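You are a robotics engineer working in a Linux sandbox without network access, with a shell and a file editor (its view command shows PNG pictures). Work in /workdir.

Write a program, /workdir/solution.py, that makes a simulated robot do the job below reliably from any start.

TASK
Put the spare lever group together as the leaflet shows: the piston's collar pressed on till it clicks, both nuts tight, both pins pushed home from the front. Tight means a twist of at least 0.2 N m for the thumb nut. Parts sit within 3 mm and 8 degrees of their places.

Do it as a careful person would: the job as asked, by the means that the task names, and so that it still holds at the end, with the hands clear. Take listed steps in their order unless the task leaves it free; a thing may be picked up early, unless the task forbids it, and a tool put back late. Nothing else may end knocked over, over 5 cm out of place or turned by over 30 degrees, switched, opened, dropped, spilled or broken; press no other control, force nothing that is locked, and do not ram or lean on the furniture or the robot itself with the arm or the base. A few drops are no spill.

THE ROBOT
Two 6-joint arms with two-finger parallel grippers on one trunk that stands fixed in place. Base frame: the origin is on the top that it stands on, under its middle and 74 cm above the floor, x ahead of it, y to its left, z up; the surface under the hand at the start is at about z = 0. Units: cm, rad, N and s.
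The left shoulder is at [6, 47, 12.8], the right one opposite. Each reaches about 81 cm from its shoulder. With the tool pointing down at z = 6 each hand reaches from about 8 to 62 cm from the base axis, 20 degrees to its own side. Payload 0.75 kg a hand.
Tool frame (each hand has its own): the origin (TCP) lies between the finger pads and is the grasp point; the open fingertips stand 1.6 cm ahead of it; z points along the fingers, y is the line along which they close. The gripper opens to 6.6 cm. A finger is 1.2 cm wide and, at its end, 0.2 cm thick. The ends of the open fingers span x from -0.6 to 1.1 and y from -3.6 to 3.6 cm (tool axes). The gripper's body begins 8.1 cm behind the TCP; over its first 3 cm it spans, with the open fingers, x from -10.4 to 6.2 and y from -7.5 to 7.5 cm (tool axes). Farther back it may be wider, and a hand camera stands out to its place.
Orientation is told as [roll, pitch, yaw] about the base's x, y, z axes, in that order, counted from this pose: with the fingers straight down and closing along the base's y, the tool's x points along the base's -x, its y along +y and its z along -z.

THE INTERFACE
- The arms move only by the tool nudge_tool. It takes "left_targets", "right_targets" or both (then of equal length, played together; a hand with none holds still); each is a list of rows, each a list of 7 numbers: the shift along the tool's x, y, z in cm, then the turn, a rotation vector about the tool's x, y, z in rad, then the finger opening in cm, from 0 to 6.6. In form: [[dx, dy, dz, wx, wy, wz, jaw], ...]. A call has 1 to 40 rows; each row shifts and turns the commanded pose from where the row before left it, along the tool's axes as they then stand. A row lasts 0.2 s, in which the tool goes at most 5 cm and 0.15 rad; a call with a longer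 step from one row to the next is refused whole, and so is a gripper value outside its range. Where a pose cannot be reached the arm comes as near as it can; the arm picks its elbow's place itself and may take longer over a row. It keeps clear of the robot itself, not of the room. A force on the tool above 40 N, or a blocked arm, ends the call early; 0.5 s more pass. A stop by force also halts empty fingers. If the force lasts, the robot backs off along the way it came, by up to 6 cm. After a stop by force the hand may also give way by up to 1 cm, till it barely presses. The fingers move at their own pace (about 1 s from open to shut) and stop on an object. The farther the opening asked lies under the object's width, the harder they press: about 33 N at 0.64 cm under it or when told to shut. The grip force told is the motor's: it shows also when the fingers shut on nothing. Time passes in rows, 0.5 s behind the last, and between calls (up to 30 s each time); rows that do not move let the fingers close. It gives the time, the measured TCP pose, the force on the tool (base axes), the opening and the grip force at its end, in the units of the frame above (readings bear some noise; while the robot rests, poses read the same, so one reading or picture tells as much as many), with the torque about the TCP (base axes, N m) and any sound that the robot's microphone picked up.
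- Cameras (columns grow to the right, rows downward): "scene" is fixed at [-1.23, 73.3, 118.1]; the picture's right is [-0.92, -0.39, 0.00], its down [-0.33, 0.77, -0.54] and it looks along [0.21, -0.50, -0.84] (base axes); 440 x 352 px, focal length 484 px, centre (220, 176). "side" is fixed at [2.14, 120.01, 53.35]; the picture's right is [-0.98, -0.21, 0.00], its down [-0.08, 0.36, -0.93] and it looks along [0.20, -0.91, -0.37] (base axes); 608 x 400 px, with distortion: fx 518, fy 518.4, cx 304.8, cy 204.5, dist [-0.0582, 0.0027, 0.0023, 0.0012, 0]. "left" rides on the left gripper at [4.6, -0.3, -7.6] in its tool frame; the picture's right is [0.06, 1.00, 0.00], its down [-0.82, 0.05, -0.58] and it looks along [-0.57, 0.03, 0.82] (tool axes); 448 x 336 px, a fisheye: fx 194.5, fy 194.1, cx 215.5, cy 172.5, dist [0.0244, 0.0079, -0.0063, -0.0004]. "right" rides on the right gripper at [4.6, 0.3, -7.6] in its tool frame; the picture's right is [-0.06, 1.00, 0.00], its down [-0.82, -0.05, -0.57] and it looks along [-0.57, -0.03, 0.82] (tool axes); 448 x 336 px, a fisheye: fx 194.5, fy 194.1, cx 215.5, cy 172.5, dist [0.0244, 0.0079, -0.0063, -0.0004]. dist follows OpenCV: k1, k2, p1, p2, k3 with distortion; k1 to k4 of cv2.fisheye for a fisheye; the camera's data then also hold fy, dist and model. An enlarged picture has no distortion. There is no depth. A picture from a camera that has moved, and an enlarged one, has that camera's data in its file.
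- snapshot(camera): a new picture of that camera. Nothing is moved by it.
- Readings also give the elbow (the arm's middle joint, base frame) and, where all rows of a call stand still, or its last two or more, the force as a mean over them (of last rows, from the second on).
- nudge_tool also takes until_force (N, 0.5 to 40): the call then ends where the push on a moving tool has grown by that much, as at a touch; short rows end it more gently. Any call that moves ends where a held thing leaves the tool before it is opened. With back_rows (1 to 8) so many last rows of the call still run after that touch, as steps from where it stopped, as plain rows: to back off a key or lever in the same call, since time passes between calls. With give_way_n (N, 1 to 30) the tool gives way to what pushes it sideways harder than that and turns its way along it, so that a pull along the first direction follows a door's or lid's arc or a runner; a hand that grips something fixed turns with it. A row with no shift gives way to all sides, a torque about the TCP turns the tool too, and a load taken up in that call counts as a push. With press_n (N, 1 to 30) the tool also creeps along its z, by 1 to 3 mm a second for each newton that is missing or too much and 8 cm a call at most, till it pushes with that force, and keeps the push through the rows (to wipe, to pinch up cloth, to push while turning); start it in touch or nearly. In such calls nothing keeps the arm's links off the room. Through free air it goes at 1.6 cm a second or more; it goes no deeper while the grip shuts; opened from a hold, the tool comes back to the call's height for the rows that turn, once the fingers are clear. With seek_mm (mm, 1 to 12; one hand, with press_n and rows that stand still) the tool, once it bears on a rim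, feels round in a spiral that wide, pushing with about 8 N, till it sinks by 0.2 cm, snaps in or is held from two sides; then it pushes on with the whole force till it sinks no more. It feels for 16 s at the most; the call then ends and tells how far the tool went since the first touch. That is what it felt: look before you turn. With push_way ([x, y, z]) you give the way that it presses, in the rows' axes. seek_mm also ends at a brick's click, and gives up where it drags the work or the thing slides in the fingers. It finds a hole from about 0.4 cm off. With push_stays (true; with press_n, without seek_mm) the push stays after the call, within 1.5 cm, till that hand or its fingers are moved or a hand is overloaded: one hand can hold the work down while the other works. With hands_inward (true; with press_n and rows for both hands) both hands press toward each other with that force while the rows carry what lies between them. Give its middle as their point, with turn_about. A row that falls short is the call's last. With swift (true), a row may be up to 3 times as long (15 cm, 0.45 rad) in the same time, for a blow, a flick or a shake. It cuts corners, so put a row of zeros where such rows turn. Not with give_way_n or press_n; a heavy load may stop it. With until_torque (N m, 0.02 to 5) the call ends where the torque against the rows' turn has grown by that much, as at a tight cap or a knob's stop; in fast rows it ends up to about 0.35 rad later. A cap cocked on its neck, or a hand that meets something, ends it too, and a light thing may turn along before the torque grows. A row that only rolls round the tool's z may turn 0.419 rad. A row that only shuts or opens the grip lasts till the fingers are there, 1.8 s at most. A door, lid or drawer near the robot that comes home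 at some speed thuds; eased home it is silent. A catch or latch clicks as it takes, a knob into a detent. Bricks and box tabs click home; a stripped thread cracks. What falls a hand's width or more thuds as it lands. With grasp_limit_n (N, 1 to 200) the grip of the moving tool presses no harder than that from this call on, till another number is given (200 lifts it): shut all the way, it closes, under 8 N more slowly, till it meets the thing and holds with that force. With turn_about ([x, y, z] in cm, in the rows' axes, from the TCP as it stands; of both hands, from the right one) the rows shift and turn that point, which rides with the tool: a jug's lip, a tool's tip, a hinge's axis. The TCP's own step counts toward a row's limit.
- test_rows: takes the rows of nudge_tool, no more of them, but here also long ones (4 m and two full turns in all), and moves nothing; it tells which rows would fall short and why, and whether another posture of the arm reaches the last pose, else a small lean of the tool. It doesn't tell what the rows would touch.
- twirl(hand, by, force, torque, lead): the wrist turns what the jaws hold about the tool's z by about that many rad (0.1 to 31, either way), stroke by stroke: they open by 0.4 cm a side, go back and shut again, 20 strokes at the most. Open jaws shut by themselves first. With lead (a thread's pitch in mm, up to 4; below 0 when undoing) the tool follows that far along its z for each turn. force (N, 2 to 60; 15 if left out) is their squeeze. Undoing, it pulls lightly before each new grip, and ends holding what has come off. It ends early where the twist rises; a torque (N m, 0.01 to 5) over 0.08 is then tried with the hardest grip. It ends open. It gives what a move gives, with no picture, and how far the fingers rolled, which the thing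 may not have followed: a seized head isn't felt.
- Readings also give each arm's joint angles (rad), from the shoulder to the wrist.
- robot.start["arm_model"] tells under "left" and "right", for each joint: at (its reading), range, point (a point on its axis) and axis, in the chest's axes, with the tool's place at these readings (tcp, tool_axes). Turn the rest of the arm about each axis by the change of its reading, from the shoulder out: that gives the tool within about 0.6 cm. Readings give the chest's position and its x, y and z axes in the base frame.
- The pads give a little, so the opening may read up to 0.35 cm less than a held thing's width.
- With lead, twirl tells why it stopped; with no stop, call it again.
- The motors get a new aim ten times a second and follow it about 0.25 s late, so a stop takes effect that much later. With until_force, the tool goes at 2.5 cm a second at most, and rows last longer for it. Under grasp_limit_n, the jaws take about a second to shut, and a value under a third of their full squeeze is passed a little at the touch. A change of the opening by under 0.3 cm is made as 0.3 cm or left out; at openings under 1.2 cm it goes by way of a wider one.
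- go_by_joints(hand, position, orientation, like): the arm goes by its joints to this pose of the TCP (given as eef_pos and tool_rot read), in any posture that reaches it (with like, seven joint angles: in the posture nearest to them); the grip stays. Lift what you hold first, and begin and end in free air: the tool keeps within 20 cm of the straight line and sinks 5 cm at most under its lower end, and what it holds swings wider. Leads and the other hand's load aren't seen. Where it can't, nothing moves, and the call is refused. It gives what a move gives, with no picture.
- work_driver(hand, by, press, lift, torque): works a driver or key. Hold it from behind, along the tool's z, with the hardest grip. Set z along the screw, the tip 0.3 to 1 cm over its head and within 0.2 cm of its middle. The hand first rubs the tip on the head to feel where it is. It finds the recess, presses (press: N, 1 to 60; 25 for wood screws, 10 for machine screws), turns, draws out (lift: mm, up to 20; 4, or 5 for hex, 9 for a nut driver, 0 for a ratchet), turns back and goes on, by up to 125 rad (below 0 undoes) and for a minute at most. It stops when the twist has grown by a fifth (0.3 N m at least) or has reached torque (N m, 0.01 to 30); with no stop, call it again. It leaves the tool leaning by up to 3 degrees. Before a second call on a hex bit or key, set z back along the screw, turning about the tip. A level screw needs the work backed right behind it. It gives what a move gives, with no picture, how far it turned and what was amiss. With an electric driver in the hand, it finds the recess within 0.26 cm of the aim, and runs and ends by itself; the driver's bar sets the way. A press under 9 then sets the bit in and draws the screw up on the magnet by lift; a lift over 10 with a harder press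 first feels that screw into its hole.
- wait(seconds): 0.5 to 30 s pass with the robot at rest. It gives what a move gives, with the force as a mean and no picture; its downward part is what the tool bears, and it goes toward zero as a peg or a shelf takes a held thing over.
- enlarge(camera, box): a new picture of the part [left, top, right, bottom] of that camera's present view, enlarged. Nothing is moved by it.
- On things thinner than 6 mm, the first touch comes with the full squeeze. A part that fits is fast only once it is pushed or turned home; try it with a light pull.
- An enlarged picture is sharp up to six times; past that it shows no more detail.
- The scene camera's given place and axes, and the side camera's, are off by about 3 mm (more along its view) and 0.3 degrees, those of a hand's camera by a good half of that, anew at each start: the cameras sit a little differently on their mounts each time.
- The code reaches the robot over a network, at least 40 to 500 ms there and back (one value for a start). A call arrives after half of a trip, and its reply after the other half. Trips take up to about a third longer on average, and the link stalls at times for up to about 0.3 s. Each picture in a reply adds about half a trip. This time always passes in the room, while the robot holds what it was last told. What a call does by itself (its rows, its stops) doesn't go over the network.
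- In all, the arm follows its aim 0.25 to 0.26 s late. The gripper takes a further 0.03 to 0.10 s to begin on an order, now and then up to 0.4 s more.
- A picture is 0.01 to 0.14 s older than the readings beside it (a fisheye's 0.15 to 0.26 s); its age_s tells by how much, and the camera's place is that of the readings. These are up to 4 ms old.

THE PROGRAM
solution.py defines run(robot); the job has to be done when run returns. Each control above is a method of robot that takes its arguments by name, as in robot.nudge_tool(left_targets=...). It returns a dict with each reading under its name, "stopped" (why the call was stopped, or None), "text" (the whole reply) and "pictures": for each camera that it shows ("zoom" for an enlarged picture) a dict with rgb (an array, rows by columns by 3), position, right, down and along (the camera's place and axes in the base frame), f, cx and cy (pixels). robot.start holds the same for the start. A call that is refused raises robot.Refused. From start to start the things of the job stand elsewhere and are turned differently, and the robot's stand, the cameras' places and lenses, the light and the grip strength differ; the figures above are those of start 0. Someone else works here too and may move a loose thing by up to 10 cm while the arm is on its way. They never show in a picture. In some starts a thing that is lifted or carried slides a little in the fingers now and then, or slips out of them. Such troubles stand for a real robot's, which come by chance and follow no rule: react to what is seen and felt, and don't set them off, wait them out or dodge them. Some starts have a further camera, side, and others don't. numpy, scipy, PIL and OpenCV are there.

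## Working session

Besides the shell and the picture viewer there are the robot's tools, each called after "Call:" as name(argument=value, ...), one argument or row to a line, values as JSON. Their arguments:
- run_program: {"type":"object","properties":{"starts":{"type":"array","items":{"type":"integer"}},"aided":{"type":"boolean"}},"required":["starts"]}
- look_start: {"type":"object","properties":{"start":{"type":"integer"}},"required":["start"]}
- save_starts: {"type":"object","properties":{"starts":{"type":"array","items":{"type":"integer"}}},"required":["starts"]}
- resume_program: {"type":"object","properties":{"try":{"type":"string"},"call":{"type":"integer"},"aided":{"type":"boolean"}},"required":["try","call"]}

Start 0 reads:
t: 0.0
left_eef_pos: [34.83, 6.87, 24.17]
left_tool_rot: [0.009, 0.007, -0.002]
left_wrist_force: [0.1, -0.4, 0.2]
left_moment: [0.01, 0.03, -0.03]
left_width: 6.59
left_finger_force: 0.1
left_joint angles: [0.948, 0.564, 0.0, 0.696, 0.002, 1.894, 0.944]
left_elbow: [18.3, 29.91, 35.01]
right_eef_pos: [32.29, -26.55, 29.37]
right_tool_rot: [-0.005, 0.007, 0.004]
right_wrist_force: [0.3, 0.0, 0.4]
right_moment: [0.02, 0.06, -0.05]
right_width: 6.59
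right_finger_force: 0.1
right_joint angles: [0.66, -0.059, 0.0, 1.422, 0.002, 1.789, 0.656]
right_elbow: [9.31, -44.5, 43.09]
chest position: [-0.01, -0.0, 12.8]
chest axes: [[1.0, 0.0, 0.0], [0.0, 1.0, 0.0], [0.0, 0.0, 1.0]]
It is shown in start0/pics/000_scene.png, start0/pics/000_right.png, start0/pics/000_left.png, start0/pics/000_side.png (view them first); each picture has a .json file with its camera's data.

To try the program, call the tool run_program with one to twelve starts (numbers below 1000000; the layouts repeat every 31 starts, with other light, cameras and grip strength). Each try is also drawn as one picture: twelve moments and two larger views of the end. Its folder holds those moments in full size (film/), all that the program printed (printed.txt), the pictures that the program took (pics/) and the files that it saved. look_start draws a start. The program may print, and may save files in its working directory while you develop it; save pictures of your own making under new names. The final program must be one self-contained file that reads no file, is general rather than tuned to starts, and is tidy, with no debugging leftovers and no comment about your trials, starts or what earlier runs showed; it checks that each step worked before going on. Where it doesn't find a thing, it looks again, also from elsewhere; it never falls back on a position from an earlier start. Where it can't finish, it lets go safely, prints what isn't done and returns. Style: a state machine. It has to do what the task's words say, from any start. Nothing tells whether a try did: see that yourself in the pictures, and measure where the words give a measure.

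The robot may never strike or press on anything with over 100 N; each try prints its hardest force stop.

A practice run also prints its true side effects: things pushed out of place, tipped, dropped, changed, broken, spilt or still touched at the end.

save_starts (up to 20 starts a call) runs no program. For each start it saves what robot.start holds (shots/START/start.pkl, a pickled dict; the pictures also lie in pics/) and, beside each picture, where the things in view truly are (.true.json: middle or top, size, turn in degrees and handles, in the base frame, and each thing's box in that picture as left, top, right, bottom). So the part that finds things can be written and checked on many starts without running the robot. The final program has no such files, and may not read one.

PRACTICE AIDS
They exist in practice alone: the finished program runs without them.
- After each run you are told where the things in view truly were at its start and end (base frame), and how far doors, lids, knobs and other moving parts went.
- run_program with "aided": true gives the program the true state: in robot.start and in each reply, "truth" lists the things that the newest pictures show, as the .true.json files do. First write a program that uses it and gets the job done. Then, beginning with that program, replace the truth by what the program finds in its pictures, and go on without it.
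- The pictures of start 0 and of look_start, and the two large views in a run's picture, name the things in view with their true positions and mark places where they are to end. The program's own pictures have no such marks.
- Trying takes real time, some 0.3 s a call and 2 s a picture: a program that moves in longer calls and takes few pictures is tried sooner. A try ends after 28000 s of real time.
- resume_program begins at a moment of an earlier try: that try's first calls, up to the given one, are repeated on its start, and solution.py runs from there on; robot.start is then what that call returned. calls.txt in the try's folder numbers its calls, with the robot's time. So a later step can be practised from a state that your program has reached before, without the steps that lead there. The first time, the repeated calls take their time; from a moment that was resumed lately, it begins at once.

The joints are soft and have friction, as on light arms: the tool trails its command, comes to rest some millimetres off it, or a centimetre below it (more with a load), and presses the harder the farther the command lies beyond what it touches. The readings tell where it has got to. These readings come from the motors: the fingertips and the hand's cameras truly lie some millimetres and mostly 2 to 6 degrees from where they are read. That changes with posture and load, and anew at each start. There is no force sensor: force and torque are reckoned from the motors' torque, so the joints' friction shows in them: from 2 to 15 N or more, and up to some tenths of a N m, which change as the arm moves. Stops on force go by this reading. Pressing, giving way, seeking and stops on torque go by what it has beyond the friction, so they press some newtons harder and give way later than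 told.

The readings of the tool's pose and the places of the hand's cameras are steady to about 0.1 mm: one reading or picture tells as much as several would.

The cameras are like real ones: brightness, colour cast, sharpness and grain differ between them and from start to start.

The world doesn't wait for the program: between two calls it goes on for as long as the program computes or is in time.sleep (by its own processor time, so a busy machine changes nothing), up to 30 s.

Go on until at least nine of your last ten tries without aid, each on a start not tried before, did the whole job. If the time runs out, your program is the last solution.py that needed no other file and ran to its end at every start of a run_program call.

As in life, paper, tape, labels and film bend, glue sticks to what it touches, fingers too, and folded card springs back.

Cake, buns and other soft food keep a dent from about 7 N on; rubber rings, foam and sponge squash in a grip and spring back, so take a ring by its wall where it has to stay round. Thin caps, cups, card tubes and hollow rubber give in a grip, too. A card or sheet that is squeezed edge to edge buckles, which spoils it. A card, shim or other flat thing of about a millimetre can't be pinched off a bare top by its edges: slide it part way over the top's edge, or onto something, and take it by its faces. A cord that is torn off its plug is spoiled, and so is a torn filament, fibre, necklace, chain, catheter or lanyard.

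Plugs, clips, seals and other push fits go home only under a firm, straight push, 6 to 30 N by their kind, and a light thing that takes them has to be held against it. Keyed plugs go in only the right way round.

```bash
cd /workdir; ls -laR . | head -60; cat start0/pics/*.json; nproc; free -g; python3 -V; pip list 2>/dev/null
```

```text
.:
total 16
drwxr-xr-x  4 agent agent 4096 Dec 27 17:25 .
drwxr-xr-x 22 root  root  4096 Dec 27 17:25 ..
drwxr-xr-x  2 agent agent 4096 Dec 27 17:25 pics
drwxr-xr-x  3 agent agent 4096 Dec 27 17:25 start0

./pics:
total 8
drwxr-xr-x 2 agent agent 4096 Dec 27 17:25 .
drwxr-xr-x 4 agent agent 4096 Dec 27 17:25 ..

./start0:
total 12
drwxr-xr-x 3 agent agent 4096 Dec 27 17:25 .
drwxr-xr-x 4 agent agent 4096 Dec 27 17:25 ..
drwxr-xr-x 2 agent agent 4096 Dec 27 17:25 pics

./start0/pics:
total 1072
drwxr-xr-x 2 agent agent   4096 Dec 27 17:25 .
drwxr-xr-x 3 agent agent   4096 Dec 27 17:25 ..
-rw-r--r-- 1 agent agent    268 Jan  1  1970 000_left.json
-rw-r--r-- 1 agent agent 225750 Jan  1  1970 000_left.png
-rw-r--r-- 1 agent agent    274 Jan  1  1970 000_right.json
-rw-r--r-- 1 agent agent 226452 Jan  1  1970 000_right.png
-rw-r--r-- 1 agent agent    194 Jan  1  1970 000_scene.json
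-rw-r--r-- 1 agent agent 255679 Jan  1  1970 000_scene.png
-rw-r--r-- 1 agent agent    274 Jan  1  1970 000_side.json
-rw-r--r-- 1 agent agent 354887 Jan  1  1970 000_side.png
{"position": [30.33, 6.5, 31.77], "right": [-0.0561, 0.9984, 0.009], "down": [0.8211, 0.041, 0.5692], "along": [0.5679, 0.0393, -0.8222], "f": 194.5, "cx": 215.5, "cy": 172.5, "fy": 194.1, "dist": [0.0244, 0.0079, -0.0063, -0.0004], "model": "fisheye", "age_s": 0.234}{"position": [27.69, -26.33, 37.02], "right": [0.058, 0.9983, -0.0062], "down": [0.8216, -0.0442, 0.5684], "along": [0.5671, -0.0381, -0.8228], "f": 194.5, "cx": 215.5, "cy": 172.5, "fy": 194.1, "dist": [0.0244, 0.0079, -0.0063, -0.0004], "model": "fisheye", "age_s": 0.192}{"position": [-1.23, 73.3, 118.1], "right": [-0.9208, -0.3901, 0.0], "down": [-0.3276, 0.7732, -0.543], "along": [0.2118, -0.4999, -0.8398], "f": 483.6, "cx": 220.0, "cy": 176.0, "age_s": 0.031}{"position": [2.14, 120.01, 53.35], "right": [-0.9771, -0.2127, 0.0], "down": [-0.0782, 0.3594, -0.9299], "along": [0.1978, -0.9086, -0.3678], "f": 518.0, "cx": 304.8, "cy": 204.5, "fy": 518.4, "dist": [-0.0582, 0.0027, 0.0023, 0.0012, 0], "model": "radial", "age_s": 0.043}2
               total        used        free      shared  buff/cache   available
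Mem:               3           0           3           0           0           3
Swap:              0           0           0
Python 3.13.15
```

View /workdir/start0/pics/000_scene.png

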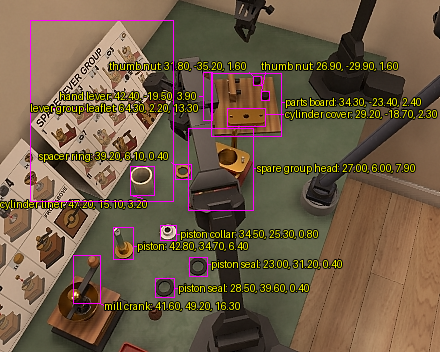

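View /workdir/start0/pics/000_side.png

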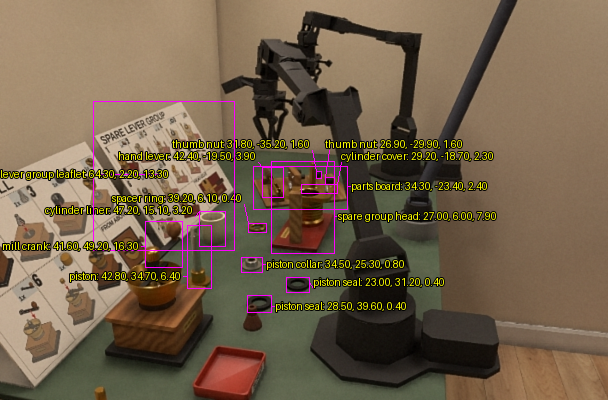

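View /workdir/start0/pics/000_left.png

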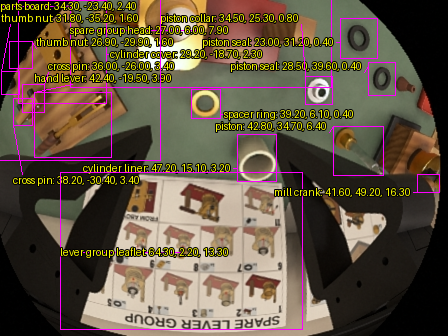

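View /workdir/start0/pics/000_right.png

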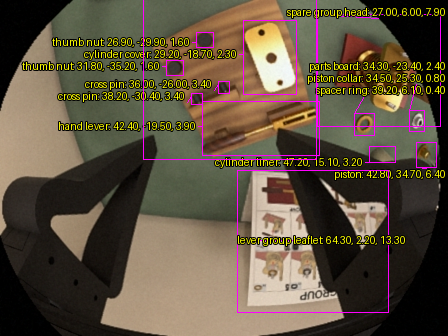

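Call:
save_starts(
  starts=[0,1,2,3,4,5,6,7,8,9,10,11,12,13,14,15,16,17,18,19],
)

```text
shots/0: start.pkl, pics/000_scene.true.json, pics/000_right.true.json, pics/000_left.true.json, pics/000_side.true.json
shots/1: start.pkl, pics/000_scene.true.json, pics/000_right.true.json, pics/000_left.true.json, pics/000_side.true.json
shots/2: start.pkl, pics/000_scene.true.json, pics/000_right.true.json, pics/000_left.true.json, pics/000_side.true.json
shots/3: start.pkl, pics/000_scene.true.json, pics/000_right.true.json, pics/000_left.true.json, pics/000_side.true.json
shots/4: start.pkl, pics/000_scene.true.json, pics/000_right.true.json, pics/000_left.true.json, pics/000_side.true.json
shots/5: start.pkl, pics/000_scene.true.json, pics/000_right.true.json, pics/000_left.true.json, pics/000_side.true.json
shots/6: start.pkl, pics/000_scene.true.json, pics/000_right.true.json, pics/000_left.true.json, pics/000_side.true.json
shots/7: start.pkl, pics/000_scene.true.json, pics/000_right.true.json, pics/000_left.true.json, pics/000_side.true.json
shots/8: start.pkl, pics/000_scene.true.json, pics/000_right.true.json, pics/000_left.true.json, pics/000_side.true.json
shots/9: start.pkl, pics/000_scene.true.json, pics/000_right.true.json, pics/000_left.true.json, pics/000_side.true.json
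shots/10: start.pkl, pics/000_scene.true.json, pics/000_right.true.json, pics/000_left.true.json, pics/000_side.true.json
shots/11: start.pkl, pics/000_scene.true.json, pics/000_right.true.json, pics/000_left.true.json, pics/000_side.true.json
shots/12: start.pkl, pics/000_scene.true.json, pics/000_right.true.json, pics/000_left.true.json, pics/000_side.true.json
shots/13: start.pkl, pics/000_scene.true.json, pics/000_right.true.json, pics/000_left.true.json, pics/000_side.true.json
shots/14: start.pkl, pics/000_scene.true.json, pics/000_right.true.json, pics/000_left.true.json, pics/000_side.true.json
shots/15: start.pkl, pics/000_scene.true.json, pics/000_right.true.json, pics/000_left.true.json, pics/000_side.true.json
shots/16: start.pkl, pics/000_scene.true.json, pics/000_right.true.json, pics/000_left.true.json, pics/000_side.true.json
shots/17: start.pkl, pics/000_scene.true.json, pics/000_right.true.json, pics/000_left.true.json, pics/000_side.true.json
shots/18: start.pkl, pics/000_scene.true.json, pics/000_right.true.json, pics/000_left.true.json, pics/000_side.true.json
shots/19: start.pkl, pics/000_scene.true.json, pics/000_right.true.json, pics/000_left.true.json, pics/000_side.true.json
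```

```bash
cd /workdir; python3 -c "
import numpy, scipy, cv2, PIL
print(numpy.__version__, scipy.__version__, cv2.__version__, PIL.__version__)
"; python3 -c "import matplotlib" ; python3 -c "import torch"; python3 -c "import sklearn"; python3 -c "import numba"; which gcc g++ cc; ls shots/0 shots/0/pics
```

```text
2.3.5 1.16.1 4.12.0 12.3.0
shots/0:
pics
start.pkl

shots/0/pics:
000_left.json
000_left.png
000_left.true.json
000_right.json
000_right.png
000_right.true.json
000_scene.json
000_scene.png
000_scene.true.json
000_side.json
000_side.png
000_side.true.jsonTraceback (most recent call last):
  File "<string>", line 1, in <module>
    import matplotlib
ModuleNotFoundError: No module named 'matplotlib'
Traceback (most recent call last):
  File "<string>", line 1, in <module>
    import torch
ModuleNotFoundError: No module named 'torch'
Traceback (most recent call last):
  File "<string>", line 1, in <module>
    import sklearn
ModuleNotFoundError: No module named 'sklearn'
Traceback (most recent call last):
  File "<string>", line 1, in <module>
    import numba
ModuleNotFoundError: No module named 'numba'
which: no gcc in (/usr/local/sbin:/usr/local/bin:/usr/sbin:/usr/bin:/sbin:/bin)
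which: no g++ in (/usr/local/sbin:/usr/local/bin:/usr/sbin:/usr/bin:/sbin:/bin)
which: no cc in (/usr/local/sbin:/usr/local/bin:/usr/sbin:/usr/bin:/sbin:/bin)
```

```bash
cd /workdir; python3 -c "
import pickle, json
s=pickle.load(open('shots/0/start.pkl','rb'))
for k,v in s.items():
    if k=='pictures':
        for c,p in v.items(): print(c,{a:(b.shape if a=='rgb' else b) for a,b in p.items()})
    else: print(k,':',v)
print()
for c in ['scene','left','right','side']:
    d=json.load(open(f'shots/0/pics/000_{c}.true.json'))
    print(c)
    for t in (d if isinstance(d,list) else d.items()): print('  ',t)
"
```

```text
stopped : None
text : t: 0.0
left_eef_pos: [34.83, 6.87, 24.17]
left_tool_rot: [0.009, 0.007, -0.002]
left_wrist_force: [0.1, -0.4, 0.2]
left_moment: [0.01, 0.03, -0.03]
left_width: 6.59
left_finger_force: 0.1
left_joint angles: [0.948, 0.564, 0.0, 0.696, 0.002, 1.894, 0.944]
left_elbow: [18.3, 29.91, 35.01]
right_eef_pos: [32.29, -26.55, 29.37]
right_tool_rot: [-0.005, 0.007, 0.004]
right_wrist_force: [0.3, 0.0, 0.4]
right_moment: [0.02, 0.06, -0.05]
right_width: 6.59
right_finger_force: 0.1
right_joint angles: [0.66, -0.059, 0.0, 1.422, 0.002, 1.789, 0.656]
right_elbow: [9.31, -44.5, 43.09]
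chest position: [-0.01, -0.0, 12.8]
chest axes: [[1.0, 0.0, 0.0], [0.0, 1.0, 0.0], [0.0, 0.0, 1.0]]
t : 0.0
left_eef_pos : [34.83, 6.87, 24.17]
left_tool_rot : [0.009, 0.007, -0.002]
left_wrist_force : [0.1, -0.4, 0.2]
left_moment : [0.01, 0.03, -0.03]
left_width : 6.59
left_finger_force : 0.1
left_joint angles : [0.948, 0.564, 0.0, 0.696, 0.002, 1.894, 0.944]
left_elbow : [18.3, 29.91, 35.01]
right_eef_pos : [32.29, -26.55, 29.37]
right_tool_rot : [-0.005, 0.007, 0.004]
right_wrist_force : [0.3, 0.0, 0.4]
right_moment : [0.02, 0.06, -0.05]
right_width : 6.59
right_finger_force : 0.1
right_joint angles : [0.66, -0.059, 0.0, 1.422, 0.002, 1.789, 0.656]
right_elbow : [9.31, -44.5, 43.09]
chest position : [-0.01, -0.0, 12.8]
chest axes : [[1.0, 0.0, 0.0], [0.0, 1.0, 0.0], [0.0, 0.0, 1.0]]
scene {'position': array([ -1.23,  73.3 , 118.1 ]), 'right': array([-0.9208, -0.3901,  0.    ]), 'down': array([-0.3276,  0.7732, -0.543 ]), 'along': array([ 0.2118, -0.4999, -0.8398]), 'f': 483.6, 'cx': 220.0, 'cy': 176.0, 'age_s': 0.031, 'rgb': (352, 440, 3)}
right {'position': array([ 27.69, -26.33,  37.02]), 'right': array([ 0.058 ,  0.9983, -0.0062]), 'down': array([ 0.8216, -0.0442,  0.5684]), 'along': array([ 0.5671, -0.0381, -0.8228]), 'f': 194.5, 'cx': 215.5, 'cy': 172.5, 'fy': 194.1, 'dist': array([ 0.0244,  0.0079, -0.0063, -0.0004]), 'model': 'fisheye', 'age_s': 0.192, 'rgb': (336, 448, 3)}
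left {'position': array([30.33,  6.5 , 31.77]), 'right': array([-0.0561,  0.9984,  0.009 ]), 'down': array([0.8211, 0.041 , 0.5692]), 'along': array([ 0.5679,  0.0393, -0.8222]), 'f': 194.5, 'cx': 215.5, 'cy': 172.5, 'fy': 194.1, 'dist': array([ 0.0244,  0.0079, -0.0063, -0.0004]), 'model': 'fisheye', 'age_s': 0.234, 'rgb': (336, 448, 3)}
side {'position': array([  2.14, 120.01,  53.35]), 'right': array([-0.9771, -0.2127,  0.    ]), 'down': array([-0.0782,  0.3594, -0.9299]), 'along': array([ 0.1978, -0.9086, -0.3678]), 'f': 518.0, 'cx': 304.8, 'cy': 204.5, 'fy': 518.4, 'dist': array([-0.0582,  0.0027,  0.0023,  0.0012,  0.    ]), 'model': 'radial', 'age_s': 0.043, 'rgb': (400, 608, 3)}
arm_model : {'left': {'at': [0.94754, 0.56357, 0.0, 0.69674, 0.00087, 1.89298, 0.9451], 'range': [[-3.05433, 3.05433], [-1.81514, 1.22173], [0.0, 0.0], [0.03491, 3.10669], [-3.05433, 3.05433], [-1.8326, 2.19911], [-3.05433, 3.05433]], 'point': [[6.0, 47.0, -4.8], [6.0, 47.0, 0.0], [6.0, 47.0, 0.0], [18.29, 29.9, 22.18], [29.4, 14.44, 28.29], [34.96, 6.7, 31.35], [34.88, 6.8, 20.88]], 'axis': [[0.0, 0.0, -1.0], [0.812, 0.5836, 0.0], [0.0, 0.0, 0.0], [0.812, 0.5836, 0.0], [-0.5557, 0.7732, -0.3055], [0.8122, 0.5834, -0.0008], [0.0075, -0.009, 0.9999]], 'slides': [False, False, False, False, False, False, False], 'tcp': [34.82, 6.88, 11.38], 'tool_axes': [[-1.0, 0.0021, 0.0067], [0.0021, 1.0, 0.009], [-0.0067, 0.009, -0.9999]]}, 'right': {'at': [0.66026, -0.06021, 0.0, 1.42192, 0.00122, 1.78949, 0.65624], 'range': [[-3.05433, 3.05433], [-1.81514, 1.22173], [0.0, 0.0], [0.03491, 3.10669], [-3.05433, 3.05433], [-1.8326, 2.19911], [-3.05433, 3.05433]], 'point': [[6.0, -47.0, -4.8], [6.0, -47.0, 0.0], [6.0, -47.0, 0.0], [9.27, -44.46, 30.31], [24.72, -32.46, 34.46], [32.45, -26.46, 36.53], [32.36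, -26.51, 26.06]], 'axis': [[0.0, 0.0, 1.0], [-0.6133, 0.7898, 0.0], [0.0, 0.0, 0.0], [-0.6133, 0.7898, 0.0], [0.7727, 0.6, 0.2075], [-0.6135, 0.7897, 0.0011], [-0.0083, -0.005, -1.0]], 'slides': [False, False, False, False, False, False, False], 'tcp': [32.29, -26.56, 16.56], 'tool_axes': [[-1.0, -0.0035, 0.0075], [-0.0035, 1.0, -0.005], [-0.0075, -0.005, -1.0]]}}

scene
   ('time_s', 0.0)
   ('things', [{'name': 'spare group head', 'centre': [27.0, 6.0, 7.9], 'size': [21.2, 11.6, 15.8], 'yaw': 89.0, 'tilt': 0, 'foot_top_z': [0.0, 15.8], 'box': [188, 128, 253, 210]}, {'name': 'cylinder liner', 'centre': [47.2, 15.1, 3.2], 'size': [6.0, 6.0, 6.4], 'yaw': 58.0, 'tilt': 0, 'foot_top_z': [0.0, 6.4], 'box': [130, 166, 154, 195]}, {'name': 'piston', 'centre': [42.8, 34.7, 6.4], 'size': [4.7, 4.7, 12.8], 'yaw': -104.0, 'tilt': 0, 'foot_top_z': [0.0, 12.8], 'box': [113, 227, 133, 259]}, {'name': 'piston seal', 'centre': [23.0, 31.2, 0.4], 'size': [4.8, 4.8, 0.8], 'yaw': -112.0, 'tilt': 0, 'foot_top_z': [0.0, 0.8], 'box': [189, 257, 207, 276]}, {'name': 'piston seal', 'centre': [28.5, 39.6, 0.4], 'size': [4.8, 4.8, 0.8], 'yaw': -136.0, 'tilt': 0, 'foot_top_z': [0.0, 0.8], 'box': [155, 278, 174, 297]}, {'name': 'spacer ring', 'centre': [39.2, 6.1, 0.4], 'size': [4.6, 4.6, 0.8], 'yaw': 13.0, 'tilt': 0, 'foot_top_z': [0.0, 0.8], 'box': [175, 164, 191, 179]}, {'name': 'cylinder cover', 'centre': [29.2, -18.7, 2.3], 'size': [5.8, 11.6, 1.0], 'yaw': -63.0, 'tilt': 0, 'foot_top_z': [1.8, 2.8], 'box': [227, 108, 265, 126]}, {'name': 'hand lever', 'centre': [42.4, -19.5, 3.9], 'size': [22.8, 2.2, 2.2], 'yaw': -63.0, 'tilt': 0, 'foot_top_z': [2.8, 5.0], 'box': [203, 72, 212, 120]}, {'name': 'cross pin', 'centre': [36.0, -26.0, 3.4], 'size': [1.4, 1.4, 4.1], 'yaw': -63.0, 'tilt': 91, 'foot_top_z':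 [2.6, 4.1]}, {'name': 'cross pin', 'centre': [38.2, -30.4, 3.4], 'size': [1.4, 1.4, 4.1], 'yaw': -63.0, 'tilt': 91, 'foot_top_z': [2.6, 4.1]}, {'name': 'piston collar', 'centre': [34.5, 25.3, 0.8], 'size': [4.4, 4.4, 1.6], 'yaw': -52.0, 'tilt': 0, 'foot_top_z': [0.0, 1.6], 'box': [160, 225, 176, 240]}, {'name': 'thumb nut', 'centre': [26.9, -29.9, 1.6], 'size': [2.6, 2.6, 1.6], 'yaw': -63.0, 'tilt': 0, 'foot_top_z': [0.8, 2.4], 'box': [261, 91, 269, 100]}, {'name': 'thumb nut', 'centre': [31.8, -35.2, 1.6], 'size': [2.6, 2.6, 1.6], 'yaw': 98.0, 'tilt': 0, 'foot_top_z': [0.8, 2.4], 'box': [253, 76, 261, 85]}, {'name': 'parts board', 'centre': [34.3, -23.4, 2.4], 'size': [23.0, 26.0, 4.8], 'yaw': -63.0, 'tilt': 0, 'foot_top_z': [0.0, 4.8], 'box': [211, 73, 281, 136]}, {'name': 'lever group leaflet', 'centre': [64.3, 2.2, 13.3], 'size': [42.0, 19.3, 26.5], 'yaw': -91.0, 'tilt': 0, 'foot_top_z': [0.0, 26.5], 'box': [30, 20, 173, 201]}, {'name': 'mill crank', 'centre': [41.6, 49.2, 16.3], 'size': [10.6, 2.6, 3.8], 'yaw': -90.0, 'tilt': 0, 'foot_top_z': [14.4, 18.2], 'box': [73, 255, 100, 303]}])
left
   ('time_s', 0.0)
   ('things', [{'name': 'spare group head', 'centre': [27.0, 6.0, 7.9], 'size': [21.2, 11.6, 15.8], 'yaw': 89.0, 'tilt': 0, 'foot_top_z': [0.0, 15.8], 'box': [70, -26, 331, 87]}, {'name': 'cylinder liner', 'centre': [47.2, 15.1, 3.2], 'size': [6.0, 6.0, 6.4], 'yaw': 58.0, 'tilt': 0, 'foot_top_z': [0.0, 6.4], 'box': [237, 134, 276, 181]}, {'name': 'piston', 'centre': [42.8, 34.7, 6.4], 'size': [4.7, 4.7, 12.8], 'yaw': -104.0, 'tilt': 0, 'foot_top_z': [0.0, 12.8], 'box': [333, 126, 383, 175]}, {'name': 'piston seal', 'centre': [23.0, 31.2, 0.4], 'size': [4.8, 4.8, 0.8], 'yaw': -112.0, 'tilt': 0, 'foot_top_z': [0.0, 0.8], 'box': [340, 18, 377, 58]}, {'name': 'piston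 seal', 'centre': [28.5, 39.6, 0.4], 'size': [4.8, 4.8, 0.8], 'yaw': -136.0, 'tilt': 0, 'foot_top_z': [0.0, 0.8], 'box': [368, 62, 395, 95]}, {'name': 'spacer ring', 'centre': [39.2, 6.1, 0.4], 'size': [4.6, 4.6, 0.8], 'yaw': 13.0, 'tilt': 0, 'foot_top_z': [0.0, 0.8], 'box': [191, 89, 220, 118]}, {'name': 'cylinder cover', 'centre': [29.2, -18.7, 2.3], 'size': [5.8, 11.6, 1.0], 'yaw': -63.0, 'tilt': 0, 'foot_top_z': [1.8, 2.8], 'box': [18, 0, 106, 103]}, {'name': 'hand lever', 'centre': [42.4, -19.5, 3.9], 'size': [22.8, 2.2, 2.2], 'yaw': -63.0, 'tilt': 0, 'foot_top_z': [2.8, 5.0], 'box': [34, 92, 111, 157]}, {'name': 'cross pin', 'centre': [36.0, -26.0, 3.4], 'size': [1.4, 1.4, 4.1], 'yaw': -63.0, 'tilt': 91, 'foot_top_z': [2.6, 4.1], 'box': [22, 84, 44, 112]}, {'name': 'cross pin', 'centre': [38.2, -30.4, 3.4], 'size': [1.4, 1.4, 4.1], 'yaw': -63.0, 'tilt': 91, 'foot_top_z': [2.6, 4.1], 'box': [13, 98, 32, 125]}, {'name': 'piston collar', 'centre': [34.5, 25.3, 0.8], 'size': [4.4, 4.4, 1.6], 'yaw': -52.0, 'tilt': 0, 'foot_top_z': [0.0, 1.6], 'box': [305, 76, 332, 104]}, {'name': 'thumb nut', 'centre': [26.9, -29.9, 1.6], 'size': [2.6, 2.6, 1.6], 'yaw': -63.0, 'tilt': 0, 'foot_top_z': [0.8, 2.4], 'box': [9, 41, 32, 68]}, {'name': 'thumb nut', 'centre': [31.8, -35.2, 1.6], 'size': [2.6, 2.6, 1.6], 'yaw': 98.0, 'tilt': 0, 'foot_top_z': [0.8, 2.4], 'box': [1, 71, 19, 94]}, {'name': 'parts board', 'centre': [34.3, -23.4, 2.4], 'size': [23.0, 26.0, 4.8], 'yaw': -63.0, 'tilt': 0, 'foot_top_z': [0.0, 4.8], 'box': [-12, -40, 160, 160]}, {'name': 'lever group leaflet', 'centre': [64.3, 2.2, 13.3], 'size': [42.0, 19.3, 26.5], 'yaw': -91.0, 'tilt': 0, 'foot_top_z': [0.0, 26.5], 'box': [60, 172, 302, 329]}, {'name': 'mill crank', 'centre': [41.6, 49.2, 16.3], 'size': [10.6, 2.6, 3.8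], 'yaw': -90.0, 'tilt': 0, 'foot_top_z': [14.4, 18.2], 'box': [417, 174, 439, 192]}])
right
   ('time_s', 0.0)
   ('things', [{'name': 'spare group head', 'centre': [27.0, 6.0, 7.9], 'size': [21.2, 11.6, 15.8], 'yaw': 89.0, 'tilt': 0, 'foot_top_z': [0.0, 15.8], 'box': [317, 14, 440, 126]}, {'name': 'cylinder liner', 'centre': [47.2, 15.1, 3.2], 'size': [6.0, 6.0, 6.4], 'yaw': 58.0, 'tilt': 0, 'foot_top_z': [0.0, 6.4], 'box': [369, 146, 395, 162]}, {'name': 'piston', 'centre': [42.8, 34.7, 6.4], 'size': [4.7, 4.7, 12.8], 'yaw': -104.0, 'tilt': 0, 'foot_top_z': [0.0, 12.8], 'box': [416, 142, 436, 167]}, {'name': 'piston seal', 'centre': [23.0, 31.2, 0.4], 'size': [4.8, 4.8, 0.8], 'yaw': -112.0, 'tilt': 0, 'foot_top_z': [0.0, 0.8]}, {'name': 'piston seal', 'centre': [28.5, 39.6, 0.4], 'size': [4.8, 4.8, 0.8], 'yaw': -136.0, 'tilt': 0, 'foot_top_z': [0.0, 0.8]}, {'name': 'spacer ring', 'centre': [39.2, 6.1, 0.4], 'size': [4.6, 4.6, 0.8], 'yaw': 13.0, 'tilt': 0, 'foot_top_z': [0.0, 0.8], 'box': [354, 113, 374, 135]}, {'name': 'cylinder cover', 'centre': [29.2, -18.7, 2.3], 'size': [5.8, 11.6, 1.0], 'yaw': -63.0, 'tilt': 0, 'foot_top_z': [1.8, 2.8], 'box': [243, 20, 296, 94]}, {'name': 'hand lever', 'centre': [42.4, -19.5, 3.9], 'size': [22.8, 2.2, 2.2], 'yaw': -63.0, 'tilt': 0, 'foot_top_z': [2.8, 5.0], 'box': [202, 101, 319, 155]}, {'name': 'cross pin', 'centre': [36.0, -26.0, 3.4], 'size': [1.4, 1.4, 4.1], 'yaw': -63.0, 'tilt': 91, 'foot_top_z': [2.6, 4.1], 'box': [218, 81, 229, 93]}, {'name': 'cross pin', 'centre': [38.2, -30.4, 3.4], 'size': [1.4, 1.4, 4.1], 'yaw': -63.0, 'tilt': 91, 'foot_top_z': [2.6, 4.1], 'box': [191, 93, 202, 104]}, {'name': 'piston collar', 'centre': [34.5, 25.3, 0.8], 'size': [4.4, 4.4, 1.6], 'yaw': -52.0, 'tilt': 0, 'foot_top_z': [0.0, 1.6], 'box':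 [409, 110, 424, 131]}, {'name': 'thumb nut', 'centre': [26.9, -29.9, 1.6], 'size': [2.6, 2.6, 1.6], 'yaw': -63.0, 'tilt': 0, 'foot_top_z': [0.8, 2.4], 'box': [196, 32, 213, 47]}, {'name': 'thumb nut', 'centre': [31.8, -35.2, 1.6], 'size': [2.6, 2.6, 1.6], 'yaw': 98.0, 'tilt': 0, 'foot_top_z': [0.8, 2.4], 'box': [166, 60, 183, 75]}, {'name': 'parts board', 'centre': [34.3, -23.4, 2.4], 'size': [23.0, 26.0, 4.8], 'yaw': -63.0, 'tilt': 0, 'foot_top_z': [0.0, 4.8], 'box': [143, -6, 316, 159]}, {'name': 'lever group leaflet', 'centre': [64.3, 2.2, 13.3], 'size': [42.0, 19.3, 26.5], 'yaw': -91.0, 'tilt': 0, 'foot_top_z': [0.0, 26.5], 'box': [237, 170, 388, 312]}, {'name': 'mill crank', 'centre': [41.6, 49.2, 16.3], 'size': [10.6, 2.6, 3.8], 'yaw': -90.0, 'tilt': 0, 'foot_top_z': [14.4, 18.2]}])
side
   ('time_s', 0.0)
   ('things', [{'name': 'spare group head', 'centre': [27.0, 6.0, 7.9], 'size': [21.2, 11.6, 15.8], 'yaw': 89.0, 'tilt': 0, 'foot_top_z': [0.0, 15.8], 'box': [271, 161, 334, 253]}, {'name': 'cylinder liner', 'centre': [47.2, 15.1, 3.2], 'size': [6.0, 6.0, 6.4], 'yaw': 58.0, 'tilt': 0, 'foot_top_z': [0.0, 6.4], 'box': [199, 211, 225, 246]}, {'name': 'piston', 'centre': [42.8, 34.7, 6.4], 'size': [4.7, 4.7, 12.8], 'yaw': -104.0, 'tilt': 0, 'foot_top_z': [0.0, 12.8], 'box': [187, 225, 211, 288]}, {'name': 'piston seal', 'centre': [23.0, 31.2, 0.4], 'size': [4.8, 4.8, 0.8], 'yaw': -112.0, 'tilt': 0, 'foot_top_z': [0.0, 0.8], 'box': [286, 277, 309, 292]}, {'name': 'piston seal', 'centre': [28.5, 39.6, 0.4], 'size': [4.8, 4.8, 0.8], 'yaw': -136.0, 'tilt': 0, 'foot_top_z': [0.0, 0.8], 'box': [247, 295, 271, 312]}, {'name': 'spacer ring', 'centre': [39.2, 6.1, 0.4], 'size': [4.6, 4.6, 0.8], 'yaw': 13.0, 'tilt': 0, 'foot_top_z': [0.0, 0.8], 'box': [248, 223, 266, 232]},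 {'name': 'cylinder cover', 'centre': [29.2, -18.7, 2.3], 'size': [5.8, 11.6, 1.0], 'yaw': -63.0, 'tilt': 0, 'foot_top_z': [1.8, 2.8], 'box': [301, 184, 337, 193]}, {'name': 'hand lever', 'centre': [42.4, -19.5, 3.9], 'size': [22.8, 2.2, 2.2], 'yaw': -63.0, 'tilt': 0, 'foot_top_z': [2.8, 5.0], 'box': [262, 167, 283, 197]}, {'name': 'cross pin', 'centre': [36.0, -26.0, 3.4], 'size': [1.4, 1.4, 4.1], 'yaw': -63.0, 'tilt': 91, 'foot_top_z': [2.6, 4.1]}, {'name': 'cross pin', 'centre': [38.2, -30.4, 3.4], 'size': [1.4, 1.4, 4.1], 'yaw': -63.0, 'tilt': 91, 'foot_top_z': [2.6, 4.1]}, {'name': 'piston collar', 'centre': [34.5, 25.3, 0.8], 'size': [4.4, 4.4, 1.6], 'yaw': -52.0, 'tilt': 0, 'foot_top_z': [0.0, 1.6], 'box': [241, 257, 262, 272]}, {'name': 'thumb nut', 'centre': [26.9, -29.9, 1.6], 'size': [2.6, 2.6, 1.6], 'yaw': -63.0, 'tilt': 0, 'foot_top_z': [0.8, 2.4], 'box': [325, 177, 334, 184]}, {'name': 'thumb nut', 'centre': [31.8, -35.2, 1.6], 'size': [2.6, 2.6, 1.6], 'yaw': 98.0, 'tilt': 0, 'foot_top_z': [0.8, 2.4], 'box': [316, 171, 321, 178]}, {'name': 'parts board', 'centre': [34.3, -23.4, 2.4], 'size': [23.0, 26.0, 4.8], 'yaw': -63.0, 'tilt': 0, 'foot_top_z': [0.0, 4.8], 'box': [253, 166, 347, 209]}, {'name': 'lever group leaflet', 'centre': [64.3, 2.2, 13.3], 'size': [42.0, 19.3, 26.5], 'yaw': -91.0, 'tilt': 0, 'foot_top_z': [0.0, 26.5], 'box': [93, 101, 234, 250]}, {'name': 'mill crank', 'centre': [41.6, 49.2, 16.3], 'size': [10.6, 2.6, 3.8], 'yaw': -90.0, 'tilt': 0, 'foot_top_z': [14.4, 18.2], 'box': [145, 221, 182, 267]}])
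```

Call:
save_starts(
  starts=[20,21,22,23,24,25,26,27,28,29,30],
)

```text
shots/20: start.pkl, pics/000_scene.true.json, pics/000_right.true.json, pics/000_left.true.json, pics/000_side.true.json
shots/21: start.pkl, pics/000_scene.true.json, pics/000_right.true.json, pics/000_left.true.json, pics/000_side.true.json
shots/22: start.pkl, pics/000_scene.true.json, pics/000_right.true.json, pics/000_left.true.json, pics/000_side.true.json
shots/23: start.pkl, pics/000_scene.true.json, pics/000_right.true.json, pics/000_left.true.json, pics/000_side.true.json
shots/24: start.pkl, pics/000_scene.true.json, pics/000_right.true.json, pics/000_left.true.json, pics/000_side.true.json
shots/25: start.pkl, pics/000_scene.true.json, pics/000_right.true.json, pics/000_left.true.json, pics/000_side.true.json
shots/26: start.pkl, pics/000_scene.true.json, pics/000_right.true.json, pics/000_left.true.json, pics/000_side.true.json
shots/27: start.pkl, pics/000_scene.true.json, pics/000_right.true.json, pics/000_left.true.json, pics/000_side.true.json
shots/28: start.pkl, pics/000_scene.true.json, pics/000_right.true.json, pics/000_left.true.json, pics/000_side.true.json
shots/29: start.pkl, pics/000_scene.true.json, pics/000_right.true.json, pics/000_left.true.json, pics/000_side.true.json
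shots/30: start.pkl, pics/000_scene.true.json, pics/000_right.true.json, pics/000_left.true.json, pics/000_side.true.json
```

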